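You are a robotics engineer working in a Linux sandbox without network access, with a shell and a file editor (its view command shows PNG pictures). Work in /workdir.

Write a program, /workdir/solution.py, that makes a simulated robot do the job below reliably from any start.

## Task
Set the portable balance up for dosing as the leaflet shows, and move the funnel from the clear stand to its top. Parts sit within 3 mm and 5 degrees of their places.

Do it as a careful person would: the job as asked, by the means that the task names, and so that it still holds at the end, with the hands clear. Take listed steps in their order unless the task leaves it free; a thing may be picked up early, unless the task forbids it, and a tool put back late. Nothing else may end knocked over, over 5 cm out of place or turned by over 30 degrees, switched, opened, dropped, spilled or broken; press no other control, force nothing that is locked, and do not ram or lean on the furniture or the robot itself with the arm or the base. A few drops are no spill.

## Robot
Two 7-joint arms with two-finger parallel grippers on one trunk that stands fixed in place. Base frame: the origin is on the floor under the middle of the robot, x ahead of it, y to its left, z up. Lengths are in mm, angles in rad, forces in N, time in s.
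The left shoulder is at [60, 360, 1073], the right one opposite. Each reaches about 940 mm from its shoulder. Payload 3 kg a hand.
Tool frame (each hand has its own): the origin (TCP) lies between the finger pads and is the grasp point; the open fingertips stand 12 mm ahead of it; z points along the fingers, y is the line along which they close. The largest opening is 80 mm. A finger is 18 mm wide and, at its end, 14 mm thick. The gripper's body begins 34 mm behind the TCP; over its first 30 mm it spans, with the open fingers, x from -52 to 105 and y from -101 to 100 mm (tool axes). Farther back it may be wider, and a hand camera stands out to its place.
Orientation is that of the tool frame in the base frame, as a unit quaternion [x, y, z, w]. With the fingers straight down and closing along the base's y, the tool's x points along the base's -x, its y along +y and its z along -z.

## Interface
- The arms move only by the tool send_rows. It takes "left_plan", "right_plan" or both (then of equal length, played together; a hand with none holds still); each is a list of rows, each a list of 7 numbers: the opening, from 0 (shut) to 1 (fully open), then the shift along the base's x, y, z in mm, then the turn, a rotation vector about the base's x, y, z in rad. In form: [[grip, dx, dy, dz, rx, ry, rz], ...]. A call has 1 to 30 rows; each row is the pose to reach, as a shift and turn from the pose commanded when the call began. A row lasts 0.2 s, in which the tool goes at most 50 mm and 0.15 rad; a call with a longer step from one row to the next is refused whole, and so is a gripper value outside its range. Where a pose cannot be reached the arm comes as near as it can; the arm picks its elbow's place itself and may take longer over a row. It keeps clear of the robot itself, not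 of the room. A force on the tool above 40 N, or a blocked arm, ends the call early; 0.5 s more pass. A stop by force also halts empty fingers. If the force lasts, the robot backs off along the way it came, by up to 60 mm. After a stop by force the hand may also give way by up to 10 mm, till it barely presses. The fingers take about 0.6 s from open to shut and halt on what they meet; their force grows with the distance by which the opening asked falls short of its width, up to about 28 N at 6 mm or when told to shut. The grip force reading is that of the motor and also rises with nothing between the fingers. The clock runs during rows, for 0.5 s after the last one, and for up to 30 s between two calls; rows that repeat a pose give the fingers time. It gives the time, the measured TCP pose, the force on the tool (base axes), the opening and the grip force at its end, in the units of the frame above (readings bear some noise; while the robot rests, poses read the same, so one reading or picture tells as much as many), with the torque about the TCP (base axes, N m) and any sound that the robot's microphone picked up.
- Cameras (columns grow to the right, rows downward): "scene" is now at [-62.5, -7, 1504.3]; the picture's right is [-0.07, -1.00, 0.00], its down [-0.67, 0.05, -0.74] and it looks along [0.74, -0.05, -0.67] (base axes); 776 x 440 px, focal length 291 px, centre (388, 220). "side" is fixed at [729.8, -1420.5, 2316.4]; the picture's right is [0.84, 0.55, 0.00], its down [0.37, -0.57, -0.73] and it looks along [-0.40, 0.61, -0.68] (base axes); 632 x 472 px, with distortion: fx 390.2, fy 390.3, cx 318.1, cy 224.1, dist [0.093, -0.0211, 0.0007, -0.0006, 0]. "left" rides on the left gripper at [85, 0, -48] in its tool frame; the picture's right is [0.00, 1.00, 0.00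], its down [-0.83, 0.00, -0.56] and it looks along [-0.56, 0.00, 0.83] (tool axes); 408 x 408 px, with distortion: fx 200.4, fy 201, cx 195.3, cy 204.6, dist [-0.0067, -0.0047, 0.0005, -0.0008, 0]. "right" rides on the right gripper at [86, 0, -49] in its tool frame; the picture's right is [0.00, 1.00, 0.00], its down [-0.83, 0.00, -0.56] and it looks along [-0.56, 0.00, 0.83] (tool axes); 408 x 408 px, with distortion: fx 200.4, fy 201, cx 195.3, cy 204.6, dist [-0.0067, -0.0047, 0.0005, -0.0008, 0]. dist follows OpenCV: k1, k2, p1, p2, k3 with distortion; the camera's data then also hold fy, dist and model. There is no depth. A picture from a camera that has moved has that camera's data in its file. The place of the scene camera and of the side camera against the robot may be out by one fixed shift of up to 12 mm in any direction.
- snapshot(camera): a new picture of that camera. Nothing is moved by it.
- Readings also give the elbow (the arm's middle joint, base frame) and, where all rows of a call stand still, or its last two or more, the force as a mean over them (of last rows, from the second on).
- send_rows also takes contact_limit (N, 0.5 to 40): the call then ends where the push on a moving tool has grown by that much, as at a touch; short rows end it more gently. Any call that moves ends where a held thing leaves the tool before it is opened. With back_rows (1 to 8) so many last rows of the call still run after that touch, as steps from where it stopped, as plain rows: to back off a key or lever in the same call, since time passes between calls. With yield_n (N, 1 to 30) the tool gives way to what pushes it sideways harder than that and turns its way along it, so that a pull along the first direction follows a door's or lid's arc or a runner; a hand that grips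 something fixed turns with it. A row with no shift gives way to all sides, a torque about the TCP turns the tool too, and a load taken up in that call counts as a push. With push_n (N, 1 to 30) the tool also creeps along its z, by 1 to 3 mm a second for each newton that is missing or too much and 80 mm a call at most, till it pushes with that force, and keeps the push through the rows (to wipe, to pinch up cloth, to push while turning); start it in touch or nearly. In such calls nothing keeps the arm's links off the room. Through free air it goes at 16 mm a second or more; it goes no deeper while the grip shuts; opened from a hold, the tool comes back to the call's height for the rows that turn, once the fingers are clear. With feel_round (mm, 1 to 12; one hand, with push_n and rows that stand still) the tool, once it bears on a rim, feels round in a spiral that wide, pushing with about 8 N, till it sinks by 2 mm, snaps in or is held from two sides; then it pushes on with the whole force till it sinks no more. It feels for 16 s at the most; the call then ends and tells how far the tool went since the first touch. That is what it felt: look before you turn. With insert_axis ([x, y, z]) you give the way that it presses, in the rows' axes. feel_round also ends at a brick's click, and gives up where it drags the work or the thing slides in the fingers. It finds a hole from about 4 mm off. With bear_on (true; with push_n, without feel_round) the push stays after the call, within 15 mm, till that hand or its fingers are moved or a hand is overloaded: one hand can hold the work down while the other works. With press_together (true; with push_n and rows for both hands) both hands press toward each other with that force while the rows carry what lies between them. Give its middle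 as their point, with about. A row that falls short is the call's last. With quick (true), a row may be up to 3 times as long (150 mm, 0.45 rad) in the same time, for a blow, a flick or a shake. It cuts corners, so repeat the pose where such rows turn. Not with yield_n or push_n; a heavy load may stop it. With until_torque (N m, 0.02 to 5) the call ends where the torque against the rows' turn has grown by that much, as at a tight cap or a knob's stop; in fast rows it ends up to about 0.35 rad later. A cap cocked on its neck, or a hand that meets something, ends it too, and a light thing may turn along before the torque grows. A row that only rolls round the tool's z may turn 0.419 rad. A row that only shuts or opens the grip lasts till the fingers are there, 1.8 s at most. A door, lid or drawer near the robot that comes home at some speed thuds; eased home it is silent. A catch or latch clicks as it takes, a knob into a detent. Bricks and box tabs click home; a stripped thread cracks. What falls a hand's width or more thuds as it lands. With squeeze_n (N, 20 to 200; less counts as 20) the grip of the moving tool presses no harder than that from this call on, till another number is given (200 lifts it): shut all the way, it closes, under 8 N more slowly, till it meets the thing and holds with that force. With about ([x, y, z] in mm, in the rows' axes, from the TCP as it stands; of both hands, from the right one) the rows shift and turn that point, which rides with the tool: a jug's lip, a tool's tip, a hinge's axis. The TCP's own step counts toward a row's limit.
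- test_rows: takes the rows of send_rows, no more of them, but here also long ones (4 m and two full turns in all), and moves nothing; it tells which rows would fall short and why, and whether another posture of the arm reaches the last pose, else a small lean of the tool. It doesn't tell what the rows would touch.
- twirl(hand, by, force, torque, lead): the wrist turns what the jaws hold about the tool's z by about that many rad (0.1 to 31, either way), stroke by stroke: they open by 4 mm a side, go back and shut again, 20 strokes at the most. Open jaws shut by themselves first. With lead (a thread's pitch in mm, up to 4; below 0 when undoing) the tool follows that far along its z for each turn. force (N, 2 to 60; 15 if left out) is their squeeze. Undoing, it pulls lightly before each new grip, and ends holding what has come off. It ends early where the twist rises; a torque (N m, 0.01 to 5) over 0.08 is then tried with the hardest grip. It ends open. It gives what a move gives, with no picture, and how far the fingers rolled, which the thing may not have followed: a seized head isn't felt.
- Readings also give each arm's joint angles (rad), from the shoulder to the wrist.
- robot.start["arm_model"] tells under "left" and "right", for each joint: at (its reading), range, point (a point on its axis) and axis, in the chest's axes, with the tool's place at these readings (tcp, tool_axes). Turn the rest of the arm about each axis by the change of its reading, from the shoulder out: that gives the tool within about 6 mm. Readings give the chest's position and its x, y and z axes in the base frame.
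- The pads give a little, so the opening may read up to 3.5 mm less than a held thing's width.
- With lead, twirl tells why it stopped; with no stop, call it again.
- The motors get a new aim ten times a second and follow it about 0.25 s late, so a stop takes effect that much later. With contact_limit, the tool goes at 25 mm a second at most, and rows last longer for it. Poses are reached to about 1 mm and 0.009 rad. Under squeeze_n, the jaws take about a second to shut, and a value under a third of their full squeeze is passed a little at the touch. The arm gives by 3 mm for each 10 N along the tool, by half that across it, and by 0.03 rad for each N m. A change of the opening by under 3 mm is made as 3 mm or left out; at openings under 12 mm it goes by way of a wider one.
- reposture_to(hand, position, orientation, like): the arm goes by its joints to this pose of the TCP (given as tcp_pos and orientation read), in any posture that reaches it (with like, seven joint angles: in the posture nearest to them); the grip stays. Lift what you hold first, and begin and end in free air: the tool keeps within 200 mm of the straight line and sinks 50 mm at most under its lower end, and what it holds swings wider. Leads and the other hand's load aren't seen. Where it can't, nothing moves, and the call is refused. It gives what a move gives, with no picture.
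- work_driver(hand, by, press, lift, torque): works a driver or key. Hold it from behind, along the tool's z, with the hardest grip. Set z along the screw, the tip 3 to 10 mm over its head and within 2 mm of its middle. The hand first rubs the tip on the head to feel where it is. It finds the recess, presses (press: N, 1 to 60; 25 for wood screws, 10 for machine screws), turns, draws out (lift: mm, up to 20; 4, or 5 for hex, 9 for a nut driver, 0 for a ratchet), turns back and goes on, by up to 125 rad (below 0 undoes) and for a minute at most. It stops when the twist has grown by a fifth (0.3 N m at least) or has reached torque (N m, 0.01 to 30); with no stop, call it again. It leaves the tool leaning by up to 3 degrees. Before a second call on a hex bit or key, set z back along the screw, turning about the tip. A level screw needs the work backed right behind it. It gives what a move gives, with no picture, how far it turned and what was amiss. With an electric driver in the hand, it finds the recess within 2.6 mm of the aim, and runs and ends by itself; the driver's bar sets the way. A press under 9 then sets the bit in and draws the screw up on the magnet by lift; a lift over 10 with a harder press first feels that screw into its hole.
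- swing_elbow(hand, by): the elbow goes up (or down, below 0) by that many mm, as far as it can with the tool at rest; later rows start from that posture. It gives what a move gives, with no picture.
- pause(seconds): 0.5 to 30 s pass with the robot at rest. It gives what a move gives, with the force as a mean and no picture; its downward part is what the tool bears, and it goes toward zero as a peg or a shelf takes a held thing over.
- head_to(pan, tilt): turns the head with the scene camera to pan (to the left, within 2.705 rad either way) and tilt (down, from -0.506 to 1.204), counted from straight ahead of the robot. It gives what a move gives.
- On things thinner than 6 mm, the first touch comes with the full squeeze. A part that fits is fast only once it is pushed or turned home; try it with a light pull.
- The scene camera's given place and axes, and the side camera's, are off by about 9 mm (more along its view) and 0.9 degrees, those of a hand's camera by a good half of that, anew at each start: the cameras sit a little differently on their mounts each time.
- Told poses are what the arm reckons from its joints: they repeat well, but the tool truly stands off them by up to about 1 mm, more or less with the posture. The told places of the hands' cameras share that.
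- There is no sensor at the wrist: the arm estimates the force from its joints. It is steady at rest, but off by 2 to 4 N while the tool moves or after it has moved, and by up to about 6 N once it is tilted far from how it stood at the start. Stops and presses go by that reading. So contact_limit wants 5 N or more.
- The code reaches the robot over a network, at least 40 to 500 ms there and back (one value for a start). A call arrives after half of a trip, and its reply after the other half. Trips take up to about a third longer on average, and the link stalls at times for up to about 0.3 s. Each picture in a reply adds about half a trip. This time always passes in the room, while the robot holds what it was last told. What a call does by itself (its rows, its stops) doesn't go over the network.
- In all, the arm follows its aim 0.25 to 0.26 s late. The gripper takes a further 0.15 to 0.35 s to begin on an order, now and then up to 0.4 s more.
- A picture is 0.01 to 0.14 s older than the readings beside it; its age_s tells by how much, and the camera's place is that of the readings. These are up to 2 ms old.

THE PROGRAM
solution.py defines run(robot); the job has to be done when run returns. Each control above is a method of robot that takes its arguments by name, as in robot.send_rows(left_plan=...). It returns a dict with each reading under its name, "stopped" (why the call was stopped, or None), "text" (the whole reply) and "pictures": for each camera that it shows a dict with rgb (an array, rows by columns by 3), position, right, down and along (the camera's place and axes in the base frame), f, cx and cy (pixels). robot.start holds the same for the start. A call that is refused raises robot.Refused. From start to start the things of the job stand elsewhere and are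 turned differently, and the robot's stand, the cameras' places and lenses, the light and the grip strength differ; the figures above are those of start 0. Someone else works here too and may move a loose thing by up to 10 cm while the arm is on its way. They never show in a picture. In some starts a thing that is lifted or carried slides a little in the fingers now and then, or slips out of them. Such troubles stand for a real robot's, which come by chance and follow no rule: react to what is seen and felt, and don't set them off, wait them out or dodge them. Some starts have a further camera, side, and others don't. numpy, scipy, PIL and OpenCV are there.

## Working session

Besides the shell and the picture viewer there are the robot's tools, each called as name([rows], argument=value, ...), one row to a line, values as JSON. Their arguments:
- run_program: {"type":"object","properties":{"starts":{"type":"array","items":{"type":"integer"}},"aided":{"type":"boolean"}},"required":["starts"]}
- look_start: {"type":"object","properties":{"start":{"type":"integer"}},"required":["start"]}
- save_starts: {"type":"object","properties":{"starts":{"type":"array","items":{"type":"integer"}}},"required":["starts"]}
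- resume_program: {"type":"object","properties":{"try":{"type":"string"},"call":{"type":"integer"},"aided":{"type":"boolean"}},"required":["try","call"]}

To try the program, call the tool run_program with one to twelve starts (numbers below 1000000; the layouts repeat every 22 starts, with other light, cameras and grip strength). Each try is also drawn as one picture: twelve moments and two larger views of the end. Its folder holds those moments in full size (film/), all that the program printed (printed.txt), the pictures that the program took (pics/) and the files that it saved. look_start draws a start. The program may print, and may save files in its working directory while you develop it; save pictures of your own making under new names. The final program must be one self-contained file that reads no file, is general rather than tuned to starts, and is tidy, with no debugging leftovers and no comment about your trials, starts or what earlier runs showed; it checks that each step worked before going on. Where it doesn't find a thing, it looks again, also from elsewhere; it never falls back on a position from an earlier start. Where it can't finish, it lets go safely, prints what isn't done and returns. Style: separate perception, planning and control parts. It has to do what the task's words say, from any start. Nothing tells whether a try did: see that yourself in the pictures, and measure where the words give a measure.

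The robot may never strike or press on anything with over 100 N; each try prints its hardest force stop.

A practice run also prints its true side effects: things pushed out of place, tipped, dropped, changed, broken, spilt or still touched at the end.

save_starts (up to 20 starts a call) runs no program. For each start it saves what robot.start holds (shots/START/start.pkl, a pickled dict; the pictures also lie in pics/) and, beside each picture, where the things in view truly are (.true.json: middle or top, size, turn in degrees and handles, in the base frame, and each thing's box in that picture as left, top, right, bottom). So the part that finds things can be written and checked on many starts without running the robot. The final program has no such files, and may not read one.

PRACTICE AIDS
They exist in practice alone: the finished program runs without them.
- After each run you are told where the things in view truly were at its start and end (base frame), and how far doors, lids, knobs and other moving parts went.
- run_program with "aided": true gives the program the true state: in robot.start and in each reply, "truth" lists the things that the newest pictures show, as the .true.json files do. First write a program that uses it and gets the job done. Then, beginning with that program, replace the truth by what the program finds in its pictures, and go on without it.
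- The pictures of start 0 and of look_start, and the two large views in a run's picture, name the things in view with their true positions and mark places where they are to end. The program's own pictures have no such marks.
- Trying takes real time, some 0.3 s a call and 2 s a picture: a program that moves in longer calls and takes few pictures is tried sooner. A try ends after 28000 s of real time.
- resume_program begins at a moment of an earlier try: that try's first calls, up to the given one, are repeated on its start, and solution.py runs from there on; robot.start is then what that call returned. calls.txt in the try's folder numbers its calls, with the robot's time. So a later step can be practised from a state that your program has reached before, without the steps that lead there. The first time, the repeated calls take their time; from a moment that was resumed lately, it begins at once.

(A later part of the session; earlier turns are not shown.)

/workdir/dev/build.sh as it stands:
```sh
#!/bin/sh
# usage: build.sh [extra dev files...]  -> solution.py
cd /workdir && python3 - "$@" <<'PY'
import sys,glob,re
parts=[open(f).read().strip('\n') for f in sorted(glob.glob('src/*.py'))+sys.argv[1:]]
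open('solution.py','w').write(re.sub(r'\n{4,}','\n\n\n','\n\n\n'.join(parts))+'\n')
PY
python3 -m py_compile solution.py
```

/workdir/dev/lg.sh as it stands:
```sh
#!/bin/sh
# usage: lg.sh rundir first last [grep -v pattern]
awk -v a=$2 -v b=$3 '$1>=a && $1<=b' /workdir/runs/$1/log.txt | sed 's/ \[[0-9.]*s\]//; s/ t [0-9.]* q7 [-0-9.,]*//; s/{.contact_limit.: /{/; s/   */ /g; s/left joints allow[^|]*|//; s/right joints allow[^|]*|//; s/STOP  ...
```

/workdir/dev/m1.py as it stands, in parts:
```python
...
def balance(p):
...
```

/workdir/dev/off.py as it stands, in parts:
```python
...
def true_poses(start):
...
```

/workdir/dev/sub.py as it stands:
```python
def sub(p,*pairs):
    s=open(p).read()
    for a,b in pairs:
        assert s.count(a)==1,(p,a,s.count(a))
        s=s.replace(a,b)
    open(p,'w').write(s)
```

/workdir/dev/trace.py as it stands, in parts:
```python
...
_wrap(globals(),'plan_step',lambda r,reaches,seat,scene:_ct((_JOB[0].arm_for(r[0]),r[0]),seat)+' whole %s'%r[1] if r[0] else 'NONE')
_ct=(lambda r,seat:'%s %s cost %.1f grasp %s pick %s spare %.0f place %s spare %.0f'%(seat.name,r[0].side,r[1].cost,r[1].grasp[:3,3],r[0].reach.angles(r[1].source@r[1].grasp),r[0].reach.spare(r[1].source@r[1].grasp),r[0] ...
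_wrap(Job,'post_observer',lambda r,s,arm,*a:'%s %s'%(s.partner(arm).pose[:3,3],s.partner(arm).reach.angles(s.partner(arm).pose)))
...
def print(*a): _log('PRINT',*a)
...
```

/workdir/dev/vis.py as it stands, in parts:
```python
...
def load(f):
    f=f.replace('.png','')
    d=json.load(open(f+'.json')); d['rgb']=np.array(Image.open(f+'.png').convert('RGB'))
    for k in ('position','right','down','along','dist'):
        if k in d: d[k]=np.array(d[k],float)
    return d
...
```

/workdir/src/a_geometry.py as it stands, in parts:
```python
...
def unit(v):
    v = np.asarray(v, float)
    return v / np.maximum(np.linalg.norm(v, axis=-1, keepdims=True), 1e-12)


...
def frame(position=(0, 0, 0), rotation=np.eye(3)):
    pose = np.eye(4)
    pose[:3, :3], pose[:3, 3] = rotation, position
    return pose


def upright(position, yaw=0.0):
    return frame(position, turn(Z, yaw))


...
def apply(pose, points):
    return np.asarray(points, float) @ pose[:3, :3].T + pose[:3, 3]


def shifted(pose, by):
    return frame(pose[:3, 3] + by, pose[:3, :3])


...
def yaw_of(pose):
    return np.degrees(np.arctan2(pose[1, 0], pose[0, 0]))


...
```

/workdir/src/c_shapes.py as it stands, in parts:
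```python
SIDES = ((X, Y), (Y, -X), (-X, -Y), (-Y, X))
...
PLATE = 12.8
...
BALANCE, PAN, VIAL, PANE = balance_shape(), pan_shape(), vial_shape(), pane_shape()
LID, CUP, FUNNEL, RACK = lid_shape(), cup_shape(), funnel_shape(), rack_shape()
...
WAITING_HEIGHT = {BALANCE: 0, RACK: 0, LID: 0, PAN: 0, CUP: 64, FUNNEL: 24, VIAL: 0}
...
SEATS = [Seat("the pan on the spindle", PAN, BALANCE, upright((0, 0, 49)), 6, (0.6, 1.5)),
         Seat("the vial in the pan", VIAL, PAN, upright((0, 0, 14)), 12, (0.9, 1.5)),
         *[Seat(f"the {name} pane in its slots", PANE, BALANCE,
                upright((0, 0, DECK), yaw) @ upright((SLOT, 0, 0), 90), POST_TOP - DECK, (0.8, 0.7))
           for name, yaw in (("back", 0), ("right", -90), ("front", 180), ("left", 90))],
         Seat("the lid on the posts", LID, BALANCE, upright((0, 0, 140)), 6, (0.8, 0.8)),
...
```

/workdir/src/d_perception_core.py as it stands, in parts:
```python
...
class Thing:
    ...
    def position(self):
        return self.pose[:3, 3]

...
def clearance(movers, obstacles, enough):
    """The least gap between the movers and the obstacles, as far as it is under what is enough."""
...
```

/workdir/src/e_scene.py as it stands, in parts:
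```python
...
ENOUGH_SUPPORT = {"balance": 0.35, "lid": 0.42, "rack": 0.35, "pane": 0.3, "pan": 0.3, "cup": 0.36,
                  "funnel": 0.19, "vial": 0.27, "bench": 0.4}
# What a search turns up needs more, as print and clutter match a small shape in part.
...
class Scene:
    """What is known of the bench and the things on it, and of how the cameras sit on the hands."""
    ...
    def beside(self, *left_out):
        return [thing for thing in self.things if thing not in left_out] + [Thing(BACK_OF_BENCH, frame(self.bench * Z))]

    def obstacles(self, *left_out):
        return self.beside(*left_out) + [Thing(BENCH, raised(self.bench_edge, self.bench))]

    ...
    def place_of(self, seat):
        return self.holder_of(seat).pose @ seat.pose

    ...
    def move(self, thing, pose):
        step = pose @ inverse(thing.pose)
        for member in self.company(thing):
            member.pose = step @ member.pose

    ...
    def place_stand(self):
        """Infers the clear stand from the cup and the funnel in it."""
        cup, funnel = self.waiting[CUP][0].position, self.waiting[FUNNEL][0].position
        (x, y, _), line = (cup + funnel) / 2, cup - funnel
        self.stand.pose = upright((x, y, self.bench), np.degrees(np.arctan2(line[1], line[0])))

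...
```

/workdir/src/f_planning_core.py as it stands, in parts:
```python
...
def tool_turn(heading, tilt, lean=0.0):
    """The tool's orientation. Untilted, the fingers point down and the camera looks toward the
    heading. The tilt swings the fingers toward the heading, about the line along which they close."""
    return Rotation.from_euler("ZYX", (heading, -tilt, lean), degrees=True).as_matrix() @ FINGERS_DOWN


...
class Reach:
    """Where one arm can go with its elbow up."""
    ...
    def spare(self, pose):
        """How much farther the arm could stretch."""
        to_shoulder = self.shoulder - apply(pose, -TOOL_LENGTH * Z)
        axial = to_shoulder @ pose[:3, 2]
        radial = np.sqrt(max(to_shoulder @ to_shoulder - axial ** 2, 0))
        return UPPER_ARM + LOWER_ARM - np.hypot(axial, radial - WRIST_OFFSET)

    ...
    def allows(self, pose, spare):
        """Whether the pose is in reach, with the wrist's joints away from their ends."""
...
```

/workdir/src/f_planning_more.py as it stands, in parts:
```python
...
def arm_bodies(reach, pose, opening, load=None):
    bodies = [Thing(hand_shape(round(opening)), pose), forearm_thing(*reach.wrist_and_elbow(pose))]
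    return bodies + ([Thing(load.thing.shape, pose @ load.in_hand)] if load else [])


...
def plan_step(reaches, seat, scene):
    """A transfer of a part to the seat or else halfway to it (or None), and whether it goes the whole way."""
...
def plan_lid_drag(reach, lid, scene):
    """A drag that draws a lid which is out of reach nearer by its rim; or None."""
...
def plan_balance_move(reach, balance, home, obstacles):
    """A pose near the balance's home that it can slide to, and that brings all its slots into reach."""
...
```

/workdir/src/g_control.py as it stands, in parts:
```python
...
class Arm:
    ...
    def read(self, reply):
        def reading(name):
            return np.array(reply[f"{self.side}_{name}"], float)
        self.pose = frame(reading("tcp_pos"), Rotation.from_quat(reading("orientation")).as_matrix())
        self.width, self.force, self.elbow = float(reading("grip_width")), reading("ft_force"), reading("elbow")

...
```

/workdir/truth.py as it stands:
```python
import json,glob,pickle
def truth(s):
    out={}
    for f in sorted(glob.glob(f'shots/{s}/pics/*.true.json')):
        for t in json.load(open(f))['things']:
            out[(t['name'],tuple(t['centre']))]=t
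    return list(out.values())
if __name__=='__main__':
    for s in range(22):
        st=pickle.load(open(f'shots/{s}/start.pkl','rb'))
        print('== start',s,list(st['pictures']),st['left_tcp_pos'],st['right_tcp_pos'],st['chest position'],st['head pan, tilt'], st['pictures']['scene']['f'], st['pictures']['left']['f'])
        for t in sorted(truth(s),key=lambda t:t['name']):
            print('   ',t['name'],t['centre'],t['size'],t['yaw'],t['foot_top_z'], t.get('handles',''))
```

```bash
cd /workdir && python3 - <<'EOF'
exec(open('dev/sub.py').read())
sub('src/e_scene.py',('"funnel": 0.19, "vial": 0.27','"funnel": 0.17, "vial": 0.24'))
EOF
cat > dev/pr.sh <<'EOF'
#!/bin/sh
# usage: pr.sh run -> per start: prints, stops, unseen things
for d in /workdir/runs/$1_start*; do echo "${d##*start}: $(grep 'PRINT\|STOP' $d/log.txt | grep -v 'is set up' | sed 's/PRINT //; s/Trying again, as//; s/ rows.*STOP/ STOP/' | cut -c1-${W:-60} | tr '\n' ';' | cut -c1-500)"; done
EOF
chmod +x dev/pr.sh; dev/build.sh dev/trace.py; dev/pr.sh 061
```

```text
2214: 
2215: 
2216: 
2217: 
2218: 
2219: 95 Stopped, as the vial or its place is out of reach.;102 Not done: the vial in the pan; the back pane in its slot;
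2220: 
2221: 
2222: 
2223: 275    STOP stopped in row 7 (left hand): the held thing lef;275  the lid slipped out of the fingers.;
2224: 279  the lid is not where it was.;
2225: 
```

run_program(starts=[3304,3305,3306,3307,3308,3309,3310,3311,3312,3313,3319,3315])

```text
start 3304: the program ran to its end; ended at 570 s after 383 calls; force stops 0; side effects: none; picture: runs/062_start3304/film.png
truly, at the start (base frame, mm): black vial pan middle [746.0, -252.0, 738.0], turned -114.0 degrees; dosing vial middle [664.0, -289.0, 753.0], turned -85.0 degrees; glass pane middle [668.0, 269.0, 782.0], turned -1.0 degrees; glass pane middle [667.0, 229.0, 782.0], turned -1.0 degrees; glass pane middle [666.0, 189.0, 782.0], turned -1.0 degrees; glass pane middle [666.0, 149.0, 782.0], turned -1.0 degrees; shield lid middle [839.0, 243.0, 740.0], turned -109.0 degrees; black funnel cup middle [849.0, -259.0, 810.0], turned -95.0 degrees; powder funnel middle [843.0, -329.0, 795.0], turned -95.0 degrees; pane rack middle [667.0, 209.0, 739.0], turned -91.0 degrees; portable balance middle [780.0, -50.0, 798.0], turned -90.0 degrees; clear stand middle [846.0, -295.0, 767.0], turned -95.0 degrees
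truly, at the end (base frame, mm): black vial pan middle [778.0, -25.0, 787.0], turned -90.0 degrees; dosing vial middle [779.0, -26.0, 816.0], turned -67.0 degrees; glass pane middle [762.0, 29.0, 820.0], turned 16.0 degrees; glass pane middle [723.0, -40.0, 820.0], turned -74.0 degrees; glass pane middle [794.0, -79.0, 820.0], turned 16.0 degrees; glass pane middle [832.0, -10.0, 820.0], turned -74.0 degrees; shield lid middle [779.0, -25.0, 880.0], turned -74.0 degrees; black funnel cup middle [780.0, -26.0, 896.0], turned -131.0 degrees; powder funnel middle [780.0, -26.0, 894.0], turned -94.0 degrees; pane rack middle [667.0, 209.0, 739.0], turned -91.0 degrees; clear stand middle [846.0, -295.0, 767.0], turned -95.0 degrees

start 3305: the program ran to its end; ended at 680 s after 357 calls; force stops 0; side effects: none; picture: runs/062_start3305/film.png
truly, at the start (base frame, mm): black vial pan middle [681.0, -188.0, 738.0], turned -100.0 degrees; dosing vial middle [614.0, -249.0, 753.0], turned -99.0 degrees; glass pane middle [684.0, 205.0, 782.0], turned -22.0 degrees; glass pane middle [669.0, 168.0, 782.0], turned -22.0 degrees; glass pane middle [654.0, 131.0, 782.0], turned -22.0 degrees; glass pane middle [638.0, 94.0, 782.0], turned -22.0 degrees; shield lid middle [892.0, 211.0, 740.0], turned -116.0 degrees; black funnel cup middle [827.0, -277.0, 810.0], turned -61.0 degrees; powder funnel middle [861.0, -338.0, 795.0], turned -61.0 degrees; clear stand middle [845.0, -308.0, 767.0], turned -61.0 degrees; pane rack middle [661.0, 150.0, 739.0], turned -112.0 degrees; portable balance middle [780.0, -50.0, 798.0], turned -90.0 degrees
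truly, at the end (base frame, mm): black vial pan middle [779.0, -27.0, 787.0], turned -86.0 degrees; dosing vial middle [780.0, -27.0, 816.0], turned -85.0 degrees; glass pane middle [765.0, 28.0, 820.0], turned 15.0 degrees; glass pane middle [725.0, -42.0, 820.0], turned -75.0 degrees; glass pane middle [794.0, -81.0, 820.0], turned 15.0 degrees; glass pane middle [835.0, -11.0, 820.0], turned -75.0 degrees; shield lid middle [780.0, -27.0, 880.0], turned -75.0 degrees; black funnel cup middle [780.0, -27.0, 896.0], turned -54.0 degrees; powder funnel middle [780.0, -27.0, 894.0], turned -61.0 degrees; pane rack middle [661.0, 150.0, 739.0], turned -112.0 degrees; clear stand middle [844.0, -309.0, 767.0], turned -61.0 degrees

start 3306: the program ran to its end; ended at 554 s after 357 calls; force stops 0; side effects: none; picture: runs/062_start3306/film.png
truly, at the start (base frame, mm): black vial pan middle [667.0, -184.0, 738.0], turned -92.0 degrees; dosing vial middle [810.0, -372.0, 753.0], turned -79.0 degrees; glass pane middle [668.0, 310.0, 782.0], turned 22.0 degrees; glass pane middle [683.0, 273.0, 782.0], turned 22.0 degrees; glass pane middle [698.0, 236.0, 782.0], turned 22.0 degrees; glass pane middle [713.0, 199.0, 782.0], turned 22.0 degrees; shield lid middle [899.0, 240.0, 740.0], turned -81.0 degrees; black funnel cup middle [901.0, -205.0, 810.0], turned -128.0 degrees; powder funnel middle [858.0, -260.0, 795.0], turned -128.0 degrees; clear stand middle [879.0, -233.0, 767.0], turned -128.0 degrees; portable balance middle [780.0, -50.0, 798.0], turned -90.0 degrees; pane rack middle [691.0, 254.0, 739.0], turned -68.0 degrees
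truly, at the end (base frame, mm): black vial pan middle [778.0, -24.0, 787.0], turned -106.0 degrees; dosing vial middle [778.0, -24.0, 816.0], turned -93.0 degrees; glass pane middle [762.0, 31.0, 820.0], turned 16.0 degrees; glass pane middle [723.0, -40.0, 820.0], turned -74.0 degrees; glass pane middle [793.0, -79.0, 820.0], turned 16.0 degrees; glass pane middle [832.0, -8.0, 820.0], turned -74.0 degrees; shield lid middle [778.0, -25.0, 880.0], turned -74.0 degrees; black funnel cup middle [778.0, -24.0, 896.0], turned -150.0 degrees; powder funnel middle [778.0, -24.0, 894.0], turned -127.0 degrees; pane rack middle [691.0, 253.0, 739.0], turned -68.0 degrees

start 3307: the program ran to its end; ended at 665 s after 367 calls; force stops 0; side effects: none; picture: runs/062_start3307/film.png
truly, at the start (base frame, mm): black vial pan middle [626.0, -115.0, 738.0], turned -91.0 degrees; dosing vial middle [713.0, -205.0, 753.0], turned -98.0 degrees; glass pane middle [630.0, 196.0, 782.0], turned 1.0 degrees; glass pane middle [630.0, 156.0, 782.0], turned 1.0 degrees; glass pane middle [631.0, 116.0, 782.0], turned 1.0 degrees; glass pane middle [631.0, 76.0, 782.0], turned 1.0 degrees; shield lid middle [817.0, 132.0, 740.0], turned -89.0 degrees; black funnel cup middle [894.0, -195.0, 810.0], turned -77.0 degrees; powder funnel middle [909.0, -263.0, 795.0], turned -77.0 degrees; pane rack middle [631.0, 136.0, 739.0], turned -89.0 degrees; portable balance middle [780.0, -50.0, 798.0], turned -90.0 degrees; clear stand middle [901.0, -230.0, 767.0], turned -77.0 degrees
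truly, at the end (base frame, mm): black vial pan middle [767.0, -41.0, 787.0], turned 98.0 degrees; dosing vial middle [766.0, -41.0, 816.0], turned -84.0 degrees; glass pane middle [753.0, 14.0, 820.0], turned 14.0 degrees; glass pane middle [712.0, -55.0, 820.0], turned -76.0 degrees; glass pane middle [781.0, -96.0, 820.0], turned 14.0 degrees; glass pane middle [823.0, -27.0, 820.0], turned -76.0 degrees; shield lid middle [768.0, -41.0, 880.0], turned -76.0 degrees; black funnel cup middle [768.0, -41.0, 896.0], turned -58.0 degrees; powder funnel middle [768.0, -41.0, 894.0], turned -80.0 degrees; pane rack middle [631.0, 135.0, 739.0], turned -89.0 degrees

start 3308: the program ran to its end; ended at 704 s after 319 calls; force stops 0; side effects: none; picture: runs/062_start3308/film.png
truly, at the start (base frame, mm): black vial pan middle [848.0, -216.0, 738.0], turned -114.0 degrees; dosing vial middle [622.0, -266.0, 753.0], turned -67.0 degrees; glass pane middle [642.0, 247.0, 782.0], turned 32.0 degrees; glass pane middle [663.0, 213.0, 782.0], turned 32.0 degrees; glass pane middle [684.0, 179.0, 782.0], turned 32.0 degrees; glass pane middle [706.0, 145.0, 782.0], turned 32.0 degrees; shield lid middle [926.0, 174.0, 740.0], turned -100.0 degrees; black funnel cup middle [811.0, -316.0, 810.0], turned -99.0 degrees; powder funnel middle [801.0, -385.0, 795.0], turned -99.0 degrees; pane rack middle [674.0, 196.0, 739.0], turned -58.0 degrees; portable balance middle [780.0, -50.0, 798.0], turned -90.0 degrees; clear stand middle [806.0, -351.0, 767.0], turned -99.0 degrees
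truly, at the end (base frame, mm): black vial pan middle [777.0, -24.0, 787.0], turned 127.0 degrees; dosing vial middle [777.0, -23.0, 816.0], turned -58.0 degrees; glass pane middle [761.0, 31.0, 820.0], turned 16.0 degrees; glass pane middle [723.0, -40.0, 820.0], turned -74.0 degrees; glass pane middle [833.0, -8.0, 820.0], turned -73.0 degrees; glass pane middle [793.0, -78.0, 820.0], turned -163.0 degrees; shield lid middle [1000.0, 174.0, 740.0], turned -101.0 degrees; black funnel cup middle [811.0, -316.0, 810.0], turned -99.0 degrees; powder funnel middle [801.0, -385.0, 795.0], turned -99.0 degrees; pane rack middle [673.0, 197.0, 739.0], turned -58.0 degrees; clear stand middle [806.0, -351.0, 767.0], turned -99.0 degrees

start 3309: the program ran to its end; ended at 578 s after 371 calls; force stops 0; side effects: none; picture: runs/062_start3309/film.png
truly, at the start (base frame, mm): black vial pan middle [632.0, -221.0, 738.0], turned -64.0 degrees; dosing vial middle [825.0, -381.0, 753.0], turned -70.0 degrees; glass pane middle [676.0, 224.0, 782.0], turned -6.0 degrees; glass pane middle [672.0, 184.0, 782.0], turned -6.0 degrees; glass pane middle [668.0, 144.0, 782.0], turned -6.0 degrees; glass pane middle [664.0, 104.0, 782.0], turned -6.0 degrees; shield lid middle [897.0, 212.0, 740.0], turned -86.0 degrees; black funnel cup middle [809.0, -237.0, 810.0], turned -89.0 degrees; powder funnel middle [810.0, -307.0, 795.0], turned -89.0 degrees; pane rack middle [670.0, 164.0, 739.0], turned -96.0 degrees; clear stand middle [809.0, -273.0, 767.0], turned -89.0 degrees; portable balance middle [780.0, -50.0, 798.0], turned -90.0 degrees
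truly, at the end (base frame, mm): black vial pan middle [778.0, -25.0, 787.0], turned -48.0 degrees; dosing vial middle [778.0, -25.0, 816.0], turned -135.0 degrees; glass pane middle [761.0, 30.0, 820.0], turned 16.0 degrees; glass pane middle [723.0, -42.0, 820.0], turned -74.0 degrees; glass pane middle [793.0, -80.0, 820.0], turned 16.0 degrees; glass pane middle [832.0, -8.0, 820.0], turned -74.0 degrees; shield lid middle [777.0, -25.0, 880.0], turned -73.0 degrees; black funnel cup middle [777.0, -25.0, 896.0], turned -50.0 degrees; powder funnel middle [777.0, -25.0, 894.0], turned -80.0 degrees; pane rack middle [670.0, 161.0, 739.0], turned -96.0 degrees; clear stand middle [809.0, -273.0, 767.0], turned -89.0 degrees

start 3310: the program ran to its end; ended at 584 s after 391 calls; force stops 0; side effects: none; picture: runs/062_start3310/film.png
truly, at the start (base frame, mm): black vial pan middle [636.0, -226.0, 738.0], turned -53.0 degrees; dosing vial middle [742.0, -205.0, 753.0], turned -100.0 degrees; glass pane middle [666.0, 251.0, 782.0], turned 9.0 degrees; glass pane middle [672.0, 211.0, 782.0], turned 9.0 degrees; glass pane middle [678.0, 172.0, 782.0], turned 9.0 degrees; glass pane middle [685.0, 132.0, 782.0], turned 9.0 degrees; shield lid middle [885.0, 179.0, 740.0], turned -84.0 degrees; black funnel cup middle [868.0, -253.0, 810.0], turned -97.0 degrees; powder funnel middle [860.0, -323.0, 795.0], turned -97.0 degrees; pane rack middle [675.0, 191.0, 739.0], turned -81.0 degrees; portable balance middle [780.0, -50.0, 798.0], turned -90.0 degrees; clear stand middle [864.0, -289.0, 767.0], turned -97.0 degrees
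truly, at the end (base frame, mm): black vial pan middle [771.0, -35.0, 787.0], turned -38.0 degrees; dosing vial middle [770.0, -35.0, 816.0], turned -56.0 degrees; glass pane middle [757.0, 19.0, 820.0], turned 14.0 degrees; glass pane middle [715.0, -50.0, 820.0], turned -76.0 degrees; glass pane middle [784.0, -91.0, 820.0], turned 14.0 degrees; glass pane middle [825.0, -23.0, 820.0], turned -76.0 degrees; shield lid middle [771.0, -36.0, 880.0], turned -76.0 degrees; black funnel cup middle [771.0, -36.0, 896.0], turned -135.0 degrees; powder funnel middle [771.0, -36.0, 894.0], turned -103.0 degrees; pane rack middle [676.0, 190.0, 739.0], turned -81.0 degrees

start 3311: the program ran to its end; ended at 881 s after 544 calls; force stops 0; side effects: none; picture: runs/062_start3311/film.png
truly, at the start (base frame, mm): black vial pan middle [713.0, -202.0, 738.0], turned -65.0 degrees; dosing vial middle [713.0, -341.0, 753.0], turned -100.0 degrees; glass pane middle [699.0, 241.0, 782.0], turned 2.0 degrees; glass pane middle [700.0, 201.0, 782.0], turned 2.0 degrees; glass pane middle [702.0, 161.0, 782.0], turned 2.0 degrees; glass pane middle [704.0, 121.0, 782.0], turned 2.0 degrees; shield lid middle [930.0, 207.0, 740.0], turned -85.0 degrees; black funnel cup middle [904.0, -285.0, 810.0], turned -126.0 degrees; powder funnel middle [863.0, -342.0, 795.0], turned -126.0 degrees; pane rack middle [701.0, 181.0, 739.0], turned -88.0 degrees; portable balance middle [780.0, -50.0, 798.0], turned -90.0 degrees
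truly, at the end (base frame, mm): black vial pan middle [770.0, -36.0, 787.0], turned -73.0 degrees; dosing vial middle [770.0, -35.0, 816.0], turned -93.0 degrees; glass pane middle [715.0, -51.0, 820.0], turned -76.0 degrees; glass pane middle [756.0, 19.0, 820.0], turned 14.0 degrees; glass pane middle [784.0, -91.0, 820.0], turned 15.0 degrees; glass pane middle [825.0, -23.0, 820.0], turned -76.0 degrees; shield lid middle [771.0, -37.0, 880.0], turned -76.0 degrees; black funnel cup middle [771.0, -36.0, 896.0], turned -149.0 degrees; powder funnel middle [771.0, -36.0, 894.0], turned -124.0 degrees; pane rack middle [702.0, 189.0, 739.0], turned -89.0 degrees

start 3312: the program ran to its end; ended at 643 s after 388 calls; force stops 0; side effects: none; picture: runs/062_start3312/film.png
truly, at the start (base frame, mm): black vial pan middle [710.0, -261.0, 738.0], turned -117.0 degrees; dosing vial middle [730.0, -357.0, 753.0], turned -127.0 degrees; glass pane middle [668.0, 215.0, 782.0], turned 34.0 degrees; glass pane middle [690.0, 181.0, 782.0], turned 34.0 degrees; glass pane middle [713.0, 148.0, 782.0], turned 34.0 degrees; glass pane middle [735.0, 115.0, 782.0], turned 34.0 degrees; shield lid middle [885.0, 212.0, 740.0], turned -73.0 degrees; black funnel cup middle [841.0, -247.0, 810.0], turned -99.0 degrees; powder funnel middle [830.0, -316.0, 795.0], turned -99.0 degrees; pane rack middle [701.0, 165.0, 739.0], turned -56.0 degrees
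truly, at the end (base frame, mm): black vial pan middle [770.0, -34.0, 787.0], turned -91.0 degrees; dosing vial middle [770.0, -35.0, 816.0], turned -117.0 degrees; glass pane middle [784.0, -90.0, 820.0], turned 14.0 degrees; glass pane middle [826.0, -22.0, 820.0], turned -76.0 degrees; glass pane middle [715.0, -49.0, 820.0], turned -76.0 degrees; glass pane middle [756.0, 20.0, 820.0], turned 14.0 degrees; shield lid middle [770.0, -35.0, 880.0], turned -76.0 degrees; black funnel cup middle [770.0, -35.0, 896.0], turned -125.0 degrees; powder funnel middle [770.0, -35.0, 894.0], turned -99.0 degrees; pane rack middle [701.0, 165.0, 739.0], turned -56.0 degrees; clear stand middle [834.0, -279.0, 767.0], turned -98.0 degrees

start 3313: the program ran to its end; ended at 565 s after 352 calls; force stops 0; side effects: none; picture: runs/062_start3313/film.png
truly, at the start (base frame, mm): black vial pan middle [614.0, -212.0, 738.0], turned -86.0 degrees; dosing vial middle [752.0, -325.0, 753.0], turned -95.0 degrees; glass pane middle [679.0, 280.0, 782.0], turned 4.0 degrees; glass pane middle [682.0, 241.0, 782.0], turned 4.0 degrees; glass pane middle [685.0, 201.0, 782.0], turned 4.0 degrees; glass pane middle [688.0, 161.0, 782.0], turned 4.0 degrees; shield lid middle [869.0, 219.0, 740.0], turned -72.0 degrees; black funnel cup middle [876.0, -281.0, 810.0], turned -108.0 degrees; powder funnel middle [854.0, -348.0, 795.0], turned -108.0 degrees; pane rack middle [684.0, 221.0, 739.0], turned -86.0 degrees; portable balance middle [780.0, -50.0, 798.0], turned -90.0 degrees; clear stand middle [864.0, -315.0, 767.0], turned -108.0 degrees
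truly, at the end (base frame, mm): black vial pan middle [780.0, -25.0, 787.0], turned -70.0 degrees; dosing vial middle [781.0, -25.0, 816.0], turned -79.0 degrees; glass pane middle [764.0, 30.0, 820.0], turned 16.0 degrees; glass pane middle [725.0, -41.0, 820.0], turned -74.0 degrees; glass pane middle [795.0, -80.0, 820.0], turned 16.0 degrees; glass pane middle [835.0, -9.0, 820.0], turned -74.0 degrees; shield lid middle [780.0, -24.0, 880.0], turned -74.0 degrees; black funnel cup middle [781.0, -24.0, 896.0], turned -129.0 degrees; powder funnel middle [781.0, -24.0, 894.0], turned -107.0 degrees; pane rack middle [684.0, 222.0, 739.0], turned -86.0 degrees

start 3319: the program ran to its end; ended at 586 s after 376 calls; force stops 0; side effects: none; picture: runs/062_start3319/film.png
truly, at the start (base frame, mm): black vial pan middle [710.0, -194.0, 738.0], turned -67.0 degrees; dosing vial middle [617.0, -331.0, 753.0], turned -103.0 degrees; glass pane middle [694.0, 207.0, 782.0], turned 13.0 degrees; glass pane middle [704.0, 168.0, 782.0], turned 13.0 degrees; glass pane middle [713.0, 129.0, 782.0], turned 13.0 degrees; glass pane middle [722.0, 90.0, 782.0], turned 13.0 degrees; shield lid middle [888.0, 242.0, 740.0], turned -105.0 degrees; black funnel cup middle [856.0, -309.0, 810.0], turned -83.0 degrees; powder funnel middle [865.0, -379.0, 795.0], turned -83.0 degrees; pane rack middle [708.0, 148.0, 739.0], turned -77.0 degrees; clear stand middle [861.0, -345.0, 767.0], turned -83.0 degrees; portable balance middle [780.0, -50.0, 798.0], turned -90.0 degrees
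truly, at the end (base frame, mm): black vial pan middle [779.0, -24.0, 787.0], turned -59.0 degrees; dosing vial middle [779.0, -24.0, 816.0], turned -96.0 degrees; glass pane middle [795.0, -79.0, 820.0], turned 17.0 degrees; glass pane middle [833.0, -8.0, 820.0], turned -73.0 degrees; glass pane middle [762.0, 30.0, 820.0], turned -163.0 degrees; glass pane middle [724.0, -40.0, 820.0], turned 107.0 degrees; shield lid middle [779.0, -25.0, 880.0], turned -73.0 degrees; black funnel cup middle [779.0, -25.0, 896.0], turned -55.0 degrees; powder funnel middle [779.0, -25.0, 894.0], turned -80.0 degrees; pane rack middle [708.0, 149.0, 739.0], turned -77.0 degrees; clear stand middle [860.0, -346.0, 767.0], turned -82.0 degrees

start 3315: the program ran to its end; ended at 587 s after 383 calls; force stops 0; side effects: none; picture: runs/062_start3315/film.png
truly, at the start (base frame, mm): black vial pan middle [633.0, -206.0, 738.0], turned -72.0 degrees; dosing vial middle [687.0, -352.0, 753.0], turned -88.0 degrees; glass pane middle [625.0, 226.0, 782.0], turned 34.0 degrees; glass pane middle [647.0, 193.0, 782.0], turned 34.0 degrees; glass pane middle [669.0, 160.0, 782.0], turned 34.0 degrees; glass pane middle [691.0, 126.0, 782.0], turned 34.0 degrees; shield lid middle [903.0, 233.0, 740.0], turned -95.0 degrees; black funnel cup middle [873.0, -220.0, 810.0], turned -130.0 degrees; powder funnel middle [828.0, -274.0, 795.0], turned -130.0 degrees; pane rack middle [658.0, 176.0, 739.0], turned -56.0 degrees; clear stand middle [850.0, -248.0, 767.0], turned -130.0 degrees; portable balance middle [780.0, -50.0, 798.0], turned -90.0 degrees
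truly, at the end (base frame, mm): black vial pan middle [771.0, -35.0, 787.0], turned -58.0 degrees; dosing vial middle [771.0, -35.0, 816.0], turned -75.0 degrees; glass pane middle [757.0, 20.0, 820.0], turned 14.0 degrees; glass pane middle [716.0, -50.0, 820.0], turned -76.0 degrees; glass pane middle [826.0, -21.0, 820.0], turned -76.0 degrees; glass pane middle [785.0, -91.0, 820.0], turned -166.0 degrees; shield lid middle [771.0, -35.0, 880.0], turned -76.0 degrees; black funnel cup middle [771.0, -34.0, 896.0], turned -138.0 degrees; powder funnel middle [771.0, -34.0, 894.0], turned -130.0 degrees; pane rack middle [657.0, 178.0, 739.0], turned -56.0 degrees; clear stand middle [850.0, -245.0, 767.0], turned -130.0 degrees
```

```bash
cd /workdir && dev/pr.sh 062; W=150 dev/lg.sh 062_start3308 285 312 | grep -v "rows"; grep -n "plan_step the lid" -A12 runs/062_start3308/log.txt | grep -v rows | head -8 | cut -c1-150
```

```text
3304: 
3305: 
3306: 
3307: 
3308: 307  the lid is not where it was.;313 Stopped, as the lid can't be taken where it lies.;319 Not done: the lid on the posts; the cup in the lid's col;
3309: 
3310: 
3311: 221    STOP stopped in row 5 (left hand): the held thing lef;221  the pane slipped out of the fingers.;298    STOP stopped in row 19 (left hand): the force on the ;337  the pane was not between the fingers.;374    STOP stopped in row 6 (left hand): the held thing lef;376  the pane was not between the fingers.;420    STOP stopped in row 7 (right hand): the held thing le;
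3312: 278    STOP stopped in row 10 (left hand): the held thing le;278  the lid slipped out of the fingers.;
3313: 
3315: 
3319: 
286 is_seen pane True (759.8 31.3 877.7 y16.5 l0.3) 0.72 0.52
286 is_seen balance True (776.4 -24.4 727.1 y16.5 l0.0) 0.60 0.71
286 measure_held pane True off seat [ -0. 1.1 104.9 0.3 -0.1 0. ] slid [1.1 0.1 0.9]
292 is_seen pane True (759.7 30.1 878.6 y16.6 l0.3) 0.74 0.52
292 is_seen balance True (776.5 -24.4 727.1 y16.5 l0.0) 0.65 0.71
292 measure_held pane True off seat [ -0.6 -0.1 105.7 -0.3 0.1 0.1] slid [0.9 0.2 0.7]
299 is_seen pane True (760.3 30.2 772.2 y16.5 l0.1) 0.73 0.74
299 measure_seated the left pane in its slots [0.6 0.1] [-0.1 0. -0.6 -0.1 0.1 -0. ]
299 plan_step the lid on the posts left cost 9.6 grasp [ 6.2 0. 30.5] pick [-190.1 -40. -0. ] spare 8 place [-163.5 -40. 0. ] spare 78 whole True
304 post_observer [ 798.2 -224.8 958.3] [96.1 45.9 -0. ]
305 is_seen lid True (924.2 174.0 727.1 y169.9 l0.0) 0.92
307 TROUBLE the lid is not where it was
307 PRINT Trying again, as the lid is not where it was.
312 is_seen balance True (776.5 -25.0 727.1 y16.6 l0.0) 0.51 0.69
318:299 plan_step the lid on the posts left cost 9.6 grasp [ 6.2  0.  30.5] pick [-190.1  -40.    -0. ] spare 8 place [-163.5  -40.     0. ] spare 78 
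322-304 post_observer [ 798.2 -224.8  958.3] [96.1 45.9 -0. ] [1.6s]
323-305 is_seen lid True (924.2 174.0 727.1 y169.9 l0.0) 0.92 [0.0s]
325-307 TROUBLE the lid is not where it was
326-307 PRINT Trying again, as the lid is not where it was.
330-312 is_seen balance True (776.5 -25.0 727.1 y16.6 l0.0) 0.51 0.69 [0.0s]
```

```bash
cd /workdir && cat > dev/mc_moved.py <<'EOF'
exec(open('/workdir/dev/off.py').read())
import multiprocessing as mp
st=pickle.load(open('/workdir/shots/0/start.pkl','rb'))
chest = frame(st["chest position"], np.array(st["chest axes"]).T)
RS=[Reach(s,apply(chest, st["arm_model"][s]["point"][0])) for s in('left','right')]
def scene_for(s,upto):
    sc=Scene(); tp=true_poses(s)
    for sh in WAITING_HEIGHT:
        if sh is RACK: sc.move(sc.rack,tp[sh][0])
        else: sc.waiting[sh][0].pose=tp[sh][0]
    sc.place_stand(); sc.unfound=[]
    sc.balance.pose=plan_balance_move(RS[0],sc.balance,sc.balance.pose,sc.beside(sc.balance))
    for seat in SEATS:
        if seat.part is upto: return sc,seat
        p=sc.waiting[seat.part].pop(); p.pose=sc.place_of(seat); sc.seated[seat]=p
def one(s):
    rng=np.random.default_rng(s); out=[]
    for sh in (PAN,VIAL,LID):
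        sc,seat=scene_for(s,sh); t=sc.waiting[sh][0]; p0=t.pose; n=0
        while n<int(sys.argv[1]):
            a=rng.uniform(0,6.283); t.pose=shifted(p0,rng.uniform(40,100)*np.array([np.cos(a),np.sin(a),0]))
            if t.position[0]<580 or clearance([t],[o for o in sc.things if o is not t],4)<4: continue
            n+=1; tr,whole=plan_step(RS,seat,sc); r='direct' if tr and whole else 'half' if tr else 'NONE'
            if not tr and sh is LID and plan_lid_drag(RS[0],t,sc): r='drag'
            near=min((o for o in sc.things if o is not t),key=lambda o:clearance([t],[o],200))
            out.append((sh.name,r,s,t.position[:2].round(),near.shape.name,round(clearance([t],[near],200))))
    return out
if __name__=='__main__':
    import collections
    with mp.Pool(2) as p: R=sum(p.map(one,range(22),1),[])
    print(collections.Counter(r[:2] for r in R))
    for r in R:
        if r[1]=='NONE': print(*r)
EOF
time OMP_NUM_THREADS=1 timeout 575 python3 dev/mc_moved.py 4
```

```text
real	9m35.014s
user	0m0.482s
sys	0m0.102s
```

```bash
cd /workdir && pkill -f mc_moved; sed -i 's/^            out.append((sh.name.*$/&; print(*out[-1],"%.0fs"%(time.process_time()-t0),flush=True)/; s/^            n+=1; /            t0=time.process_time(); n+=1; /' dev/mc_moved.py && (OMP_NUM_THREADS=1 nohup python3 dev/mc_moved.py 3 > /tmp/mc.txt 2>&1 &) ; sleep 240; cat /tmp/mc.txt | tr '\n' ';' | cut -c1-2500
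```

```text
pan direct 0 [ 581. -203.] balance 55 1s;pan direct 1 [590. -63.] balance 27 2s;pan direct 0 [ 655. -247.] vial 42 2s;pan direct 0 [ 634. -197.] balance 13 1s;pan direct 1 [ 645. -181.] balance 18 2s;pan direct 1 [ 617. -196.] balance 41 2s;vial direct 0 [ 705. -359.] stand 107 2s;vial direct 0 [ 673. -376.] stand 144 2s;vial direct 1 [ 593. -211.] balance 84 2s;vial direct 0 [ 726. -381.] stand 93 2s;vial direct 1 [ 613. -225.] balance 69 2s;lid direct 0 [844. 187.] rack 8 1s;vial direct 1 [ 678. -240.] balance 89 2s;lid direct 1 [895. 256.] rack 82 1s;lid direct 0 [911. 133.] balance 32 5s;lid direct 1 [879. 146.] balance 5 4s;lid drag 0 [963. 123.] balance 79 41s;pan direct 2 [ 729. -182.] balance 28 2s;lid drag 1 [960. 183.] balance 74 43s;pan direct 2 [ 751. -282.] stand 13 2s;pan direct 2 [ 665. -289.] vial 43 2s;pan direct 3 [ 763. -231.] stand 55 1s;pan direct 3 [ 740. -330.] stand 22 2s;vial direct 2 [ 751. -294.] stand 32 2s;pan direct 3 [ 771. -222.] stand 53 1s;vial direct 2 [ 723. -256.] stand 47 2s;vial direct 2 [ 690. -353.] stand 109 2s;vial direct 3 [ 612. -335.] stand 144 2s;vial direct 3 [ 656. -389.] stand 78 2s;vial direct 3 [ 606. -297.] balance 123 2s;lid direct 3 [766. 255.] rack 5 1s;lid direct 3 [817. 300.] rack 60 1s;lid direct 3 [815. 169.] balance 8 1s;pan direct 4 [ 762. -300.] stand 17 2s;pan direct 4 [ 667. -215.] vial 34 2s;pan direct 4 [ 780. -183.] stand 16 1s;vial direct 4 [ 637. -382.] stand 151 2s;vial direct 4 [ 640. -330.] stand 152 2s;vial direct 4 [ 594. -288.] balance 113 2s;lid direct 4 [808. 286.] rack 12 1s;lid direct 4 [908. 215.] balance 68 3s;lid direct 4 [828. 338.] rack 31 1s;pan direct 5 [ 711. -271.] stand 33 1s;pan direct 5 [ 624. -193.] vial 16 2s;pan direct 5 [ 740. -167.] balance 23 1s;vial direct 5 [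 709. -219.] stand 59 2s;vial direct 5 [ 583. -293.] balance 120 2s;vial direct 5 [ 687. -303.] stand 85 2s;lid direct 5 [838. 255.] rack 16 1s;lid direct 5 [873. 172.] balance 31 1s;lid direct 5 [839. 192.] balance 33 1s;lid drag 2 [988. 209.] rack 113 46s;lid direct 2 [869. 257.] rack 16 1s;lid direct 2 [869. 283.] rack 19 0s;pan direct 6 [ 608. -198.] balance 50 2s;pan direct 7 [ 635. -168.] balance 16 2s;pan direct 6 [ 625. -138.] balance 16 2s;pan direct 7 [597. -27.] balance 16 2s;pan direct 6 [ 745. -190.] balance 46 1s;pan direct 7 [ 646. -180.] balance 12 2s;vial direct 6 [ 783. -425.] stand 127 2s;vial direct 6 [ 790. -415.] stand 115 2s;vial direct 7 [ 640. -207.] balance 40 3s;vial direct 7 [
```

```bash
cd /workdir && W=135 dev/lg.sh 062_start3311 219 430 | grep -v "rows\|is_seen\|measure_held" | head -40; W=170 dev/lg.sh 062_start3311 418 421 | grep "rows\|TEXT"
```

```text
221 TEXT  stopped in row 5 (left hand): the held thing left the tool; the commanded pose is now the measured one
221 TROUBLE the pane slipped out of the fingers
221 PRINT Trying again, as the pane slipped out of the fingers.
251 seek rack True (700.2 178.6 727.6 y2.5 l0.0)
251 seek_bench_edge (549.2 -0.0 -0.0 y0.1 l0.0)
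251 seek pane True (694.3 199.1 755.2 y2.4 l89.3)
251 plan_step the front pane in its slots left cost 0.4 grasp [-0.6 0. 80.4] pick [ 2.5 10. -0. ] spare 188 place [-75.8 10. -0. ] spar
255 post_observer [ 589.9 -188.9 991.3] [48.2 35.6 0.1]
292 measure_seated the front pane in its slots [1. 0.6] [ 0.1 0.4 -1. 0.4 -0.3 -0.3]
292 plan_step NONE
292 plan_pinch NONE
292 plan_pane_drag 0 4 [697.9 152.2 769.3] [ 0. -0. 0.] -> [661.9 152.2 769.3] [-0. -0. 0.]
298 TEXT  stopped in row 19 (left hand): the force on the tool changed by as much as was asked; the commanded pose now lies on the row'
302 seek pane False (657.6 199.0 755.8 y2.4 l89.1)
327 seek rack True (700.0 177.7 727.6 y2.6 l0.0)
327 seek_bench_edge (549.0 0.0 -0.0 y0.1 l0.0)
327 seek pane True (659.7 197.2 755.4 y2.6 l89.3)
327 plan_step NONE
327 plan_pinch left cost 10.8 skew 60 depth 13 grasp [-24. 0. 97.] tool [ 2.6 0.1 -30.7]
337 TROUBLE the pane was not between the fingers
337 PRINT Trying again, as the pane was not between the fingers.
343 seek pane False (663.8 99.4 756.9 y2.3 l90.7)
365 seek rack True (699.7 180.6 727.5 y2.2 l0.0)
365 seek_bench_edge (548.9 -0.0 -0.0 y0.1 l0.0)
365 seek pane True (657.8 174.0 755.8 y5.8 l89.6)
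365 plan_step NONE
365 plan_pinch left cost 10.7 skew 60 depth 13 grasp [-24. 0. 97.] tool [ 5.8 0.2 -30.4]
374 TEXT  stopped in row 6 (left hand): the held thing left the tool; the commanded pose is now the measured one
376 TROUBLE the pane was not between the fingers
376 PRINT Trying again, as the pane was not between the fingers.
382 seek pane False (667.5 76.4 757.3 y5.4 l90.6)
404 seek rack True (699.3 185.3 727.5 y1.5 l0.0)
404 seek_bench_edge (548.7 -0.0 -0.0 y0.1 l0.0)
404 seek pane True (668.8 28.7 729.6 y1.7 l73.2)
404 plan_step NONE
404 plan_pinch right cost 8.3 skew 55 depth 19 grasp [-24.6 0. 92.4] tool [ 4.8 10.4 -18.5]
406 try_travel NOWAY right [ 500.5 -329.9 1028.1] [-0.1 -0.2 0.3] -> [632.6 119.7 798.7] [ 4.8 10.4 -18.5]
408 try_travel NOWAY right [ 500.5 -329.9 1028.1] [-0.1 -0.2 0.3] -> [632.6 119.7 798.7] [ 4.8 10.4 -18.5]
420 TEXT  stopped in row 7 (right hand): the held thing left the tool; the commanded pose is now the measured one
428 post_observer [748. 203.2 991.6] [-88.1 35.6 -0.1]
418 rows r 15 [ 7. -11.1 -34.6] g44 {7.0} -> [642.4 106.8 751.8] f [0.8 0.4 0.1] w 44.0
419 rows r 3 [0. 0. 0.] g13 -> [644.6 106. 760.2] f [ 3. -1.8 12.1] w 22.7
420 rows r 14 [ 0.2 -49.6 59.9] g13 -> [641.5 93.2 786.7] f [ 1.8 1.7 -2. ] w 12.6 STOP 7 (right hand): the held thing left the tool; the commanded pose is now the measur
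420 TEXT  stopped in row 7 (right hand): the held thing left the tool; the commanded pose is now the measured one
421 rows r 11 [ 1.4 -35.7 25.2] g13 {12.0} -> [643. 57.7 811.9] f [-0.9 4.2 -1.4] w 12.3
```

```bash
sleep 420; grep -c . /tmp/mc.txt; grep "NONE\|Counter" /tmp/mc.txt | sort -u | cut -c1-300; pgrep -f mc_moved | wc -l
```

```text
197
lid NONE 10 [930.  94.] balance 24 41s
lid NONE 14 [962. 179.] balance 65 43s
lid NONE 15 [996. 244.] balance 124 43s
pan NONE 8 [ 891. -262.] stand 12 9s
3
```

```bash
cd /workdir && sleep 100; grep "NONE\|Counter" /tmp/mc.txt | sort -u | cut -c1-300; cat > /tmp/t4.py <<'EOF'
src=open('/workdir/dev/mc_moved.py').read(); exec(src[:src.index('def one')])
for s,xy in ((10,(930,94)),(14,(962,179)),(15,(996,244))):
    sc,seat=scene_for(s,LID); lid=sc.waiting[LID][0]; lid.pose=upright((*xy,725),yaw_of(lid.pose)); reach=RS[0]
    back = unit((reach.shoulder - lid.position) * (1, 1, 0))
    spots = apply(lid.pose, [61 * (u + k * v) + PLATE * Z for u, v in SIDES for k in np.linspace(-1, 1, 9)])
    spot, heading = max(spots, key=lambda spot: spot @ back), np.degrees(np.arctan2(back[1], back[0]))
    print(s,'spot',spot,'dist %.0f'%np.linalg.norm(spot-reach.shoulder),heading,'balance',sc.balance.position)
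    for tilt in (-50,-40,-30):
        press = frame(spot, tool_turn(heading, tilt)) @ frame((-9 * np.sign(tilt), 0, -12))
        h,f=arm_bodies(reach,press,0)
        print(tilt,'spare %.0f'%reach.spare(press),reach.allows(press,0),[(o.shape.name,round(clearance([h],[o],12)),round(clearance([f],[o],20))) for o in sc.obstacles(lid) if clearance([h,f],[o],12)<12])
EOF
OMP_NUM_THREADS=1 python3 /tmp/t4.py
```

```text
Counter({('pan', 'direct'): 65, ('vial', 'direct'): 63, ('lid', 'direct'): 48, ('lid', 'drag'): 15, ('vial', 'half'): 3, ('lid', 'NONE'): 3, ('pan', 'NONE'): 1})
lid NONE 10 [930.  94.] balance 24
lid NONE 10 [930.  94.] balance 24 41s
lid NONE 14 [962. 179.] balance 65
lid NONE 14 [962. 179.] balance 65 43s
lid NONE 15 [996. 244.] balance 124
lid NONE 15 [996. 244.] balance 124 43s
pan NONE 8 [ 891. -262.] stand 12
pan NONE 8 [ 891. -262.] stand 12 9s
10 spot [862.96 148.29 737.8 ] dist 895 163.00997995853726 balance [777.06 -22.36 725.  ]
-50 spare 57 False [('balance', 1, 20), ('rack', 12, -2), ('pane', 11, 20), ('pane', 6, 20)]
-40 spare 54 True [('balance', -1, 20), ('pane', 7, 20), ('pane', 6, 20)]
-30 spare 41 True [('balance', -1, 20), ('pane', 7, 20), ('pane', 6, 20)]
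14 spot [881.46 148.08 737.8 ] dist 912 168.66534145649675 balance [777.06 -22.36 725.  ]
-50 spare 40 False [('balance', -7, 20), ('rack', 12, -2), ('pane', 8, 20), ('pane', 7, 20)]
-40 spare 37 True [('balance', 0, 20), ('pane', 8, 20), ('pane', 6, 20)]
-30 spare 24 True [('balance', 0, 20), ('pane', 8, 20), ('pane', 7, 20)]
15 spot [940.55 310.08 737.8 ] dist 943 172.9476939921588 balance [777.06 -22.36 725.  ]
-50 spare 9 False []
-40 spare 5 True []
-30 spare -9 False [('back of the bench', 2, 20)]
```

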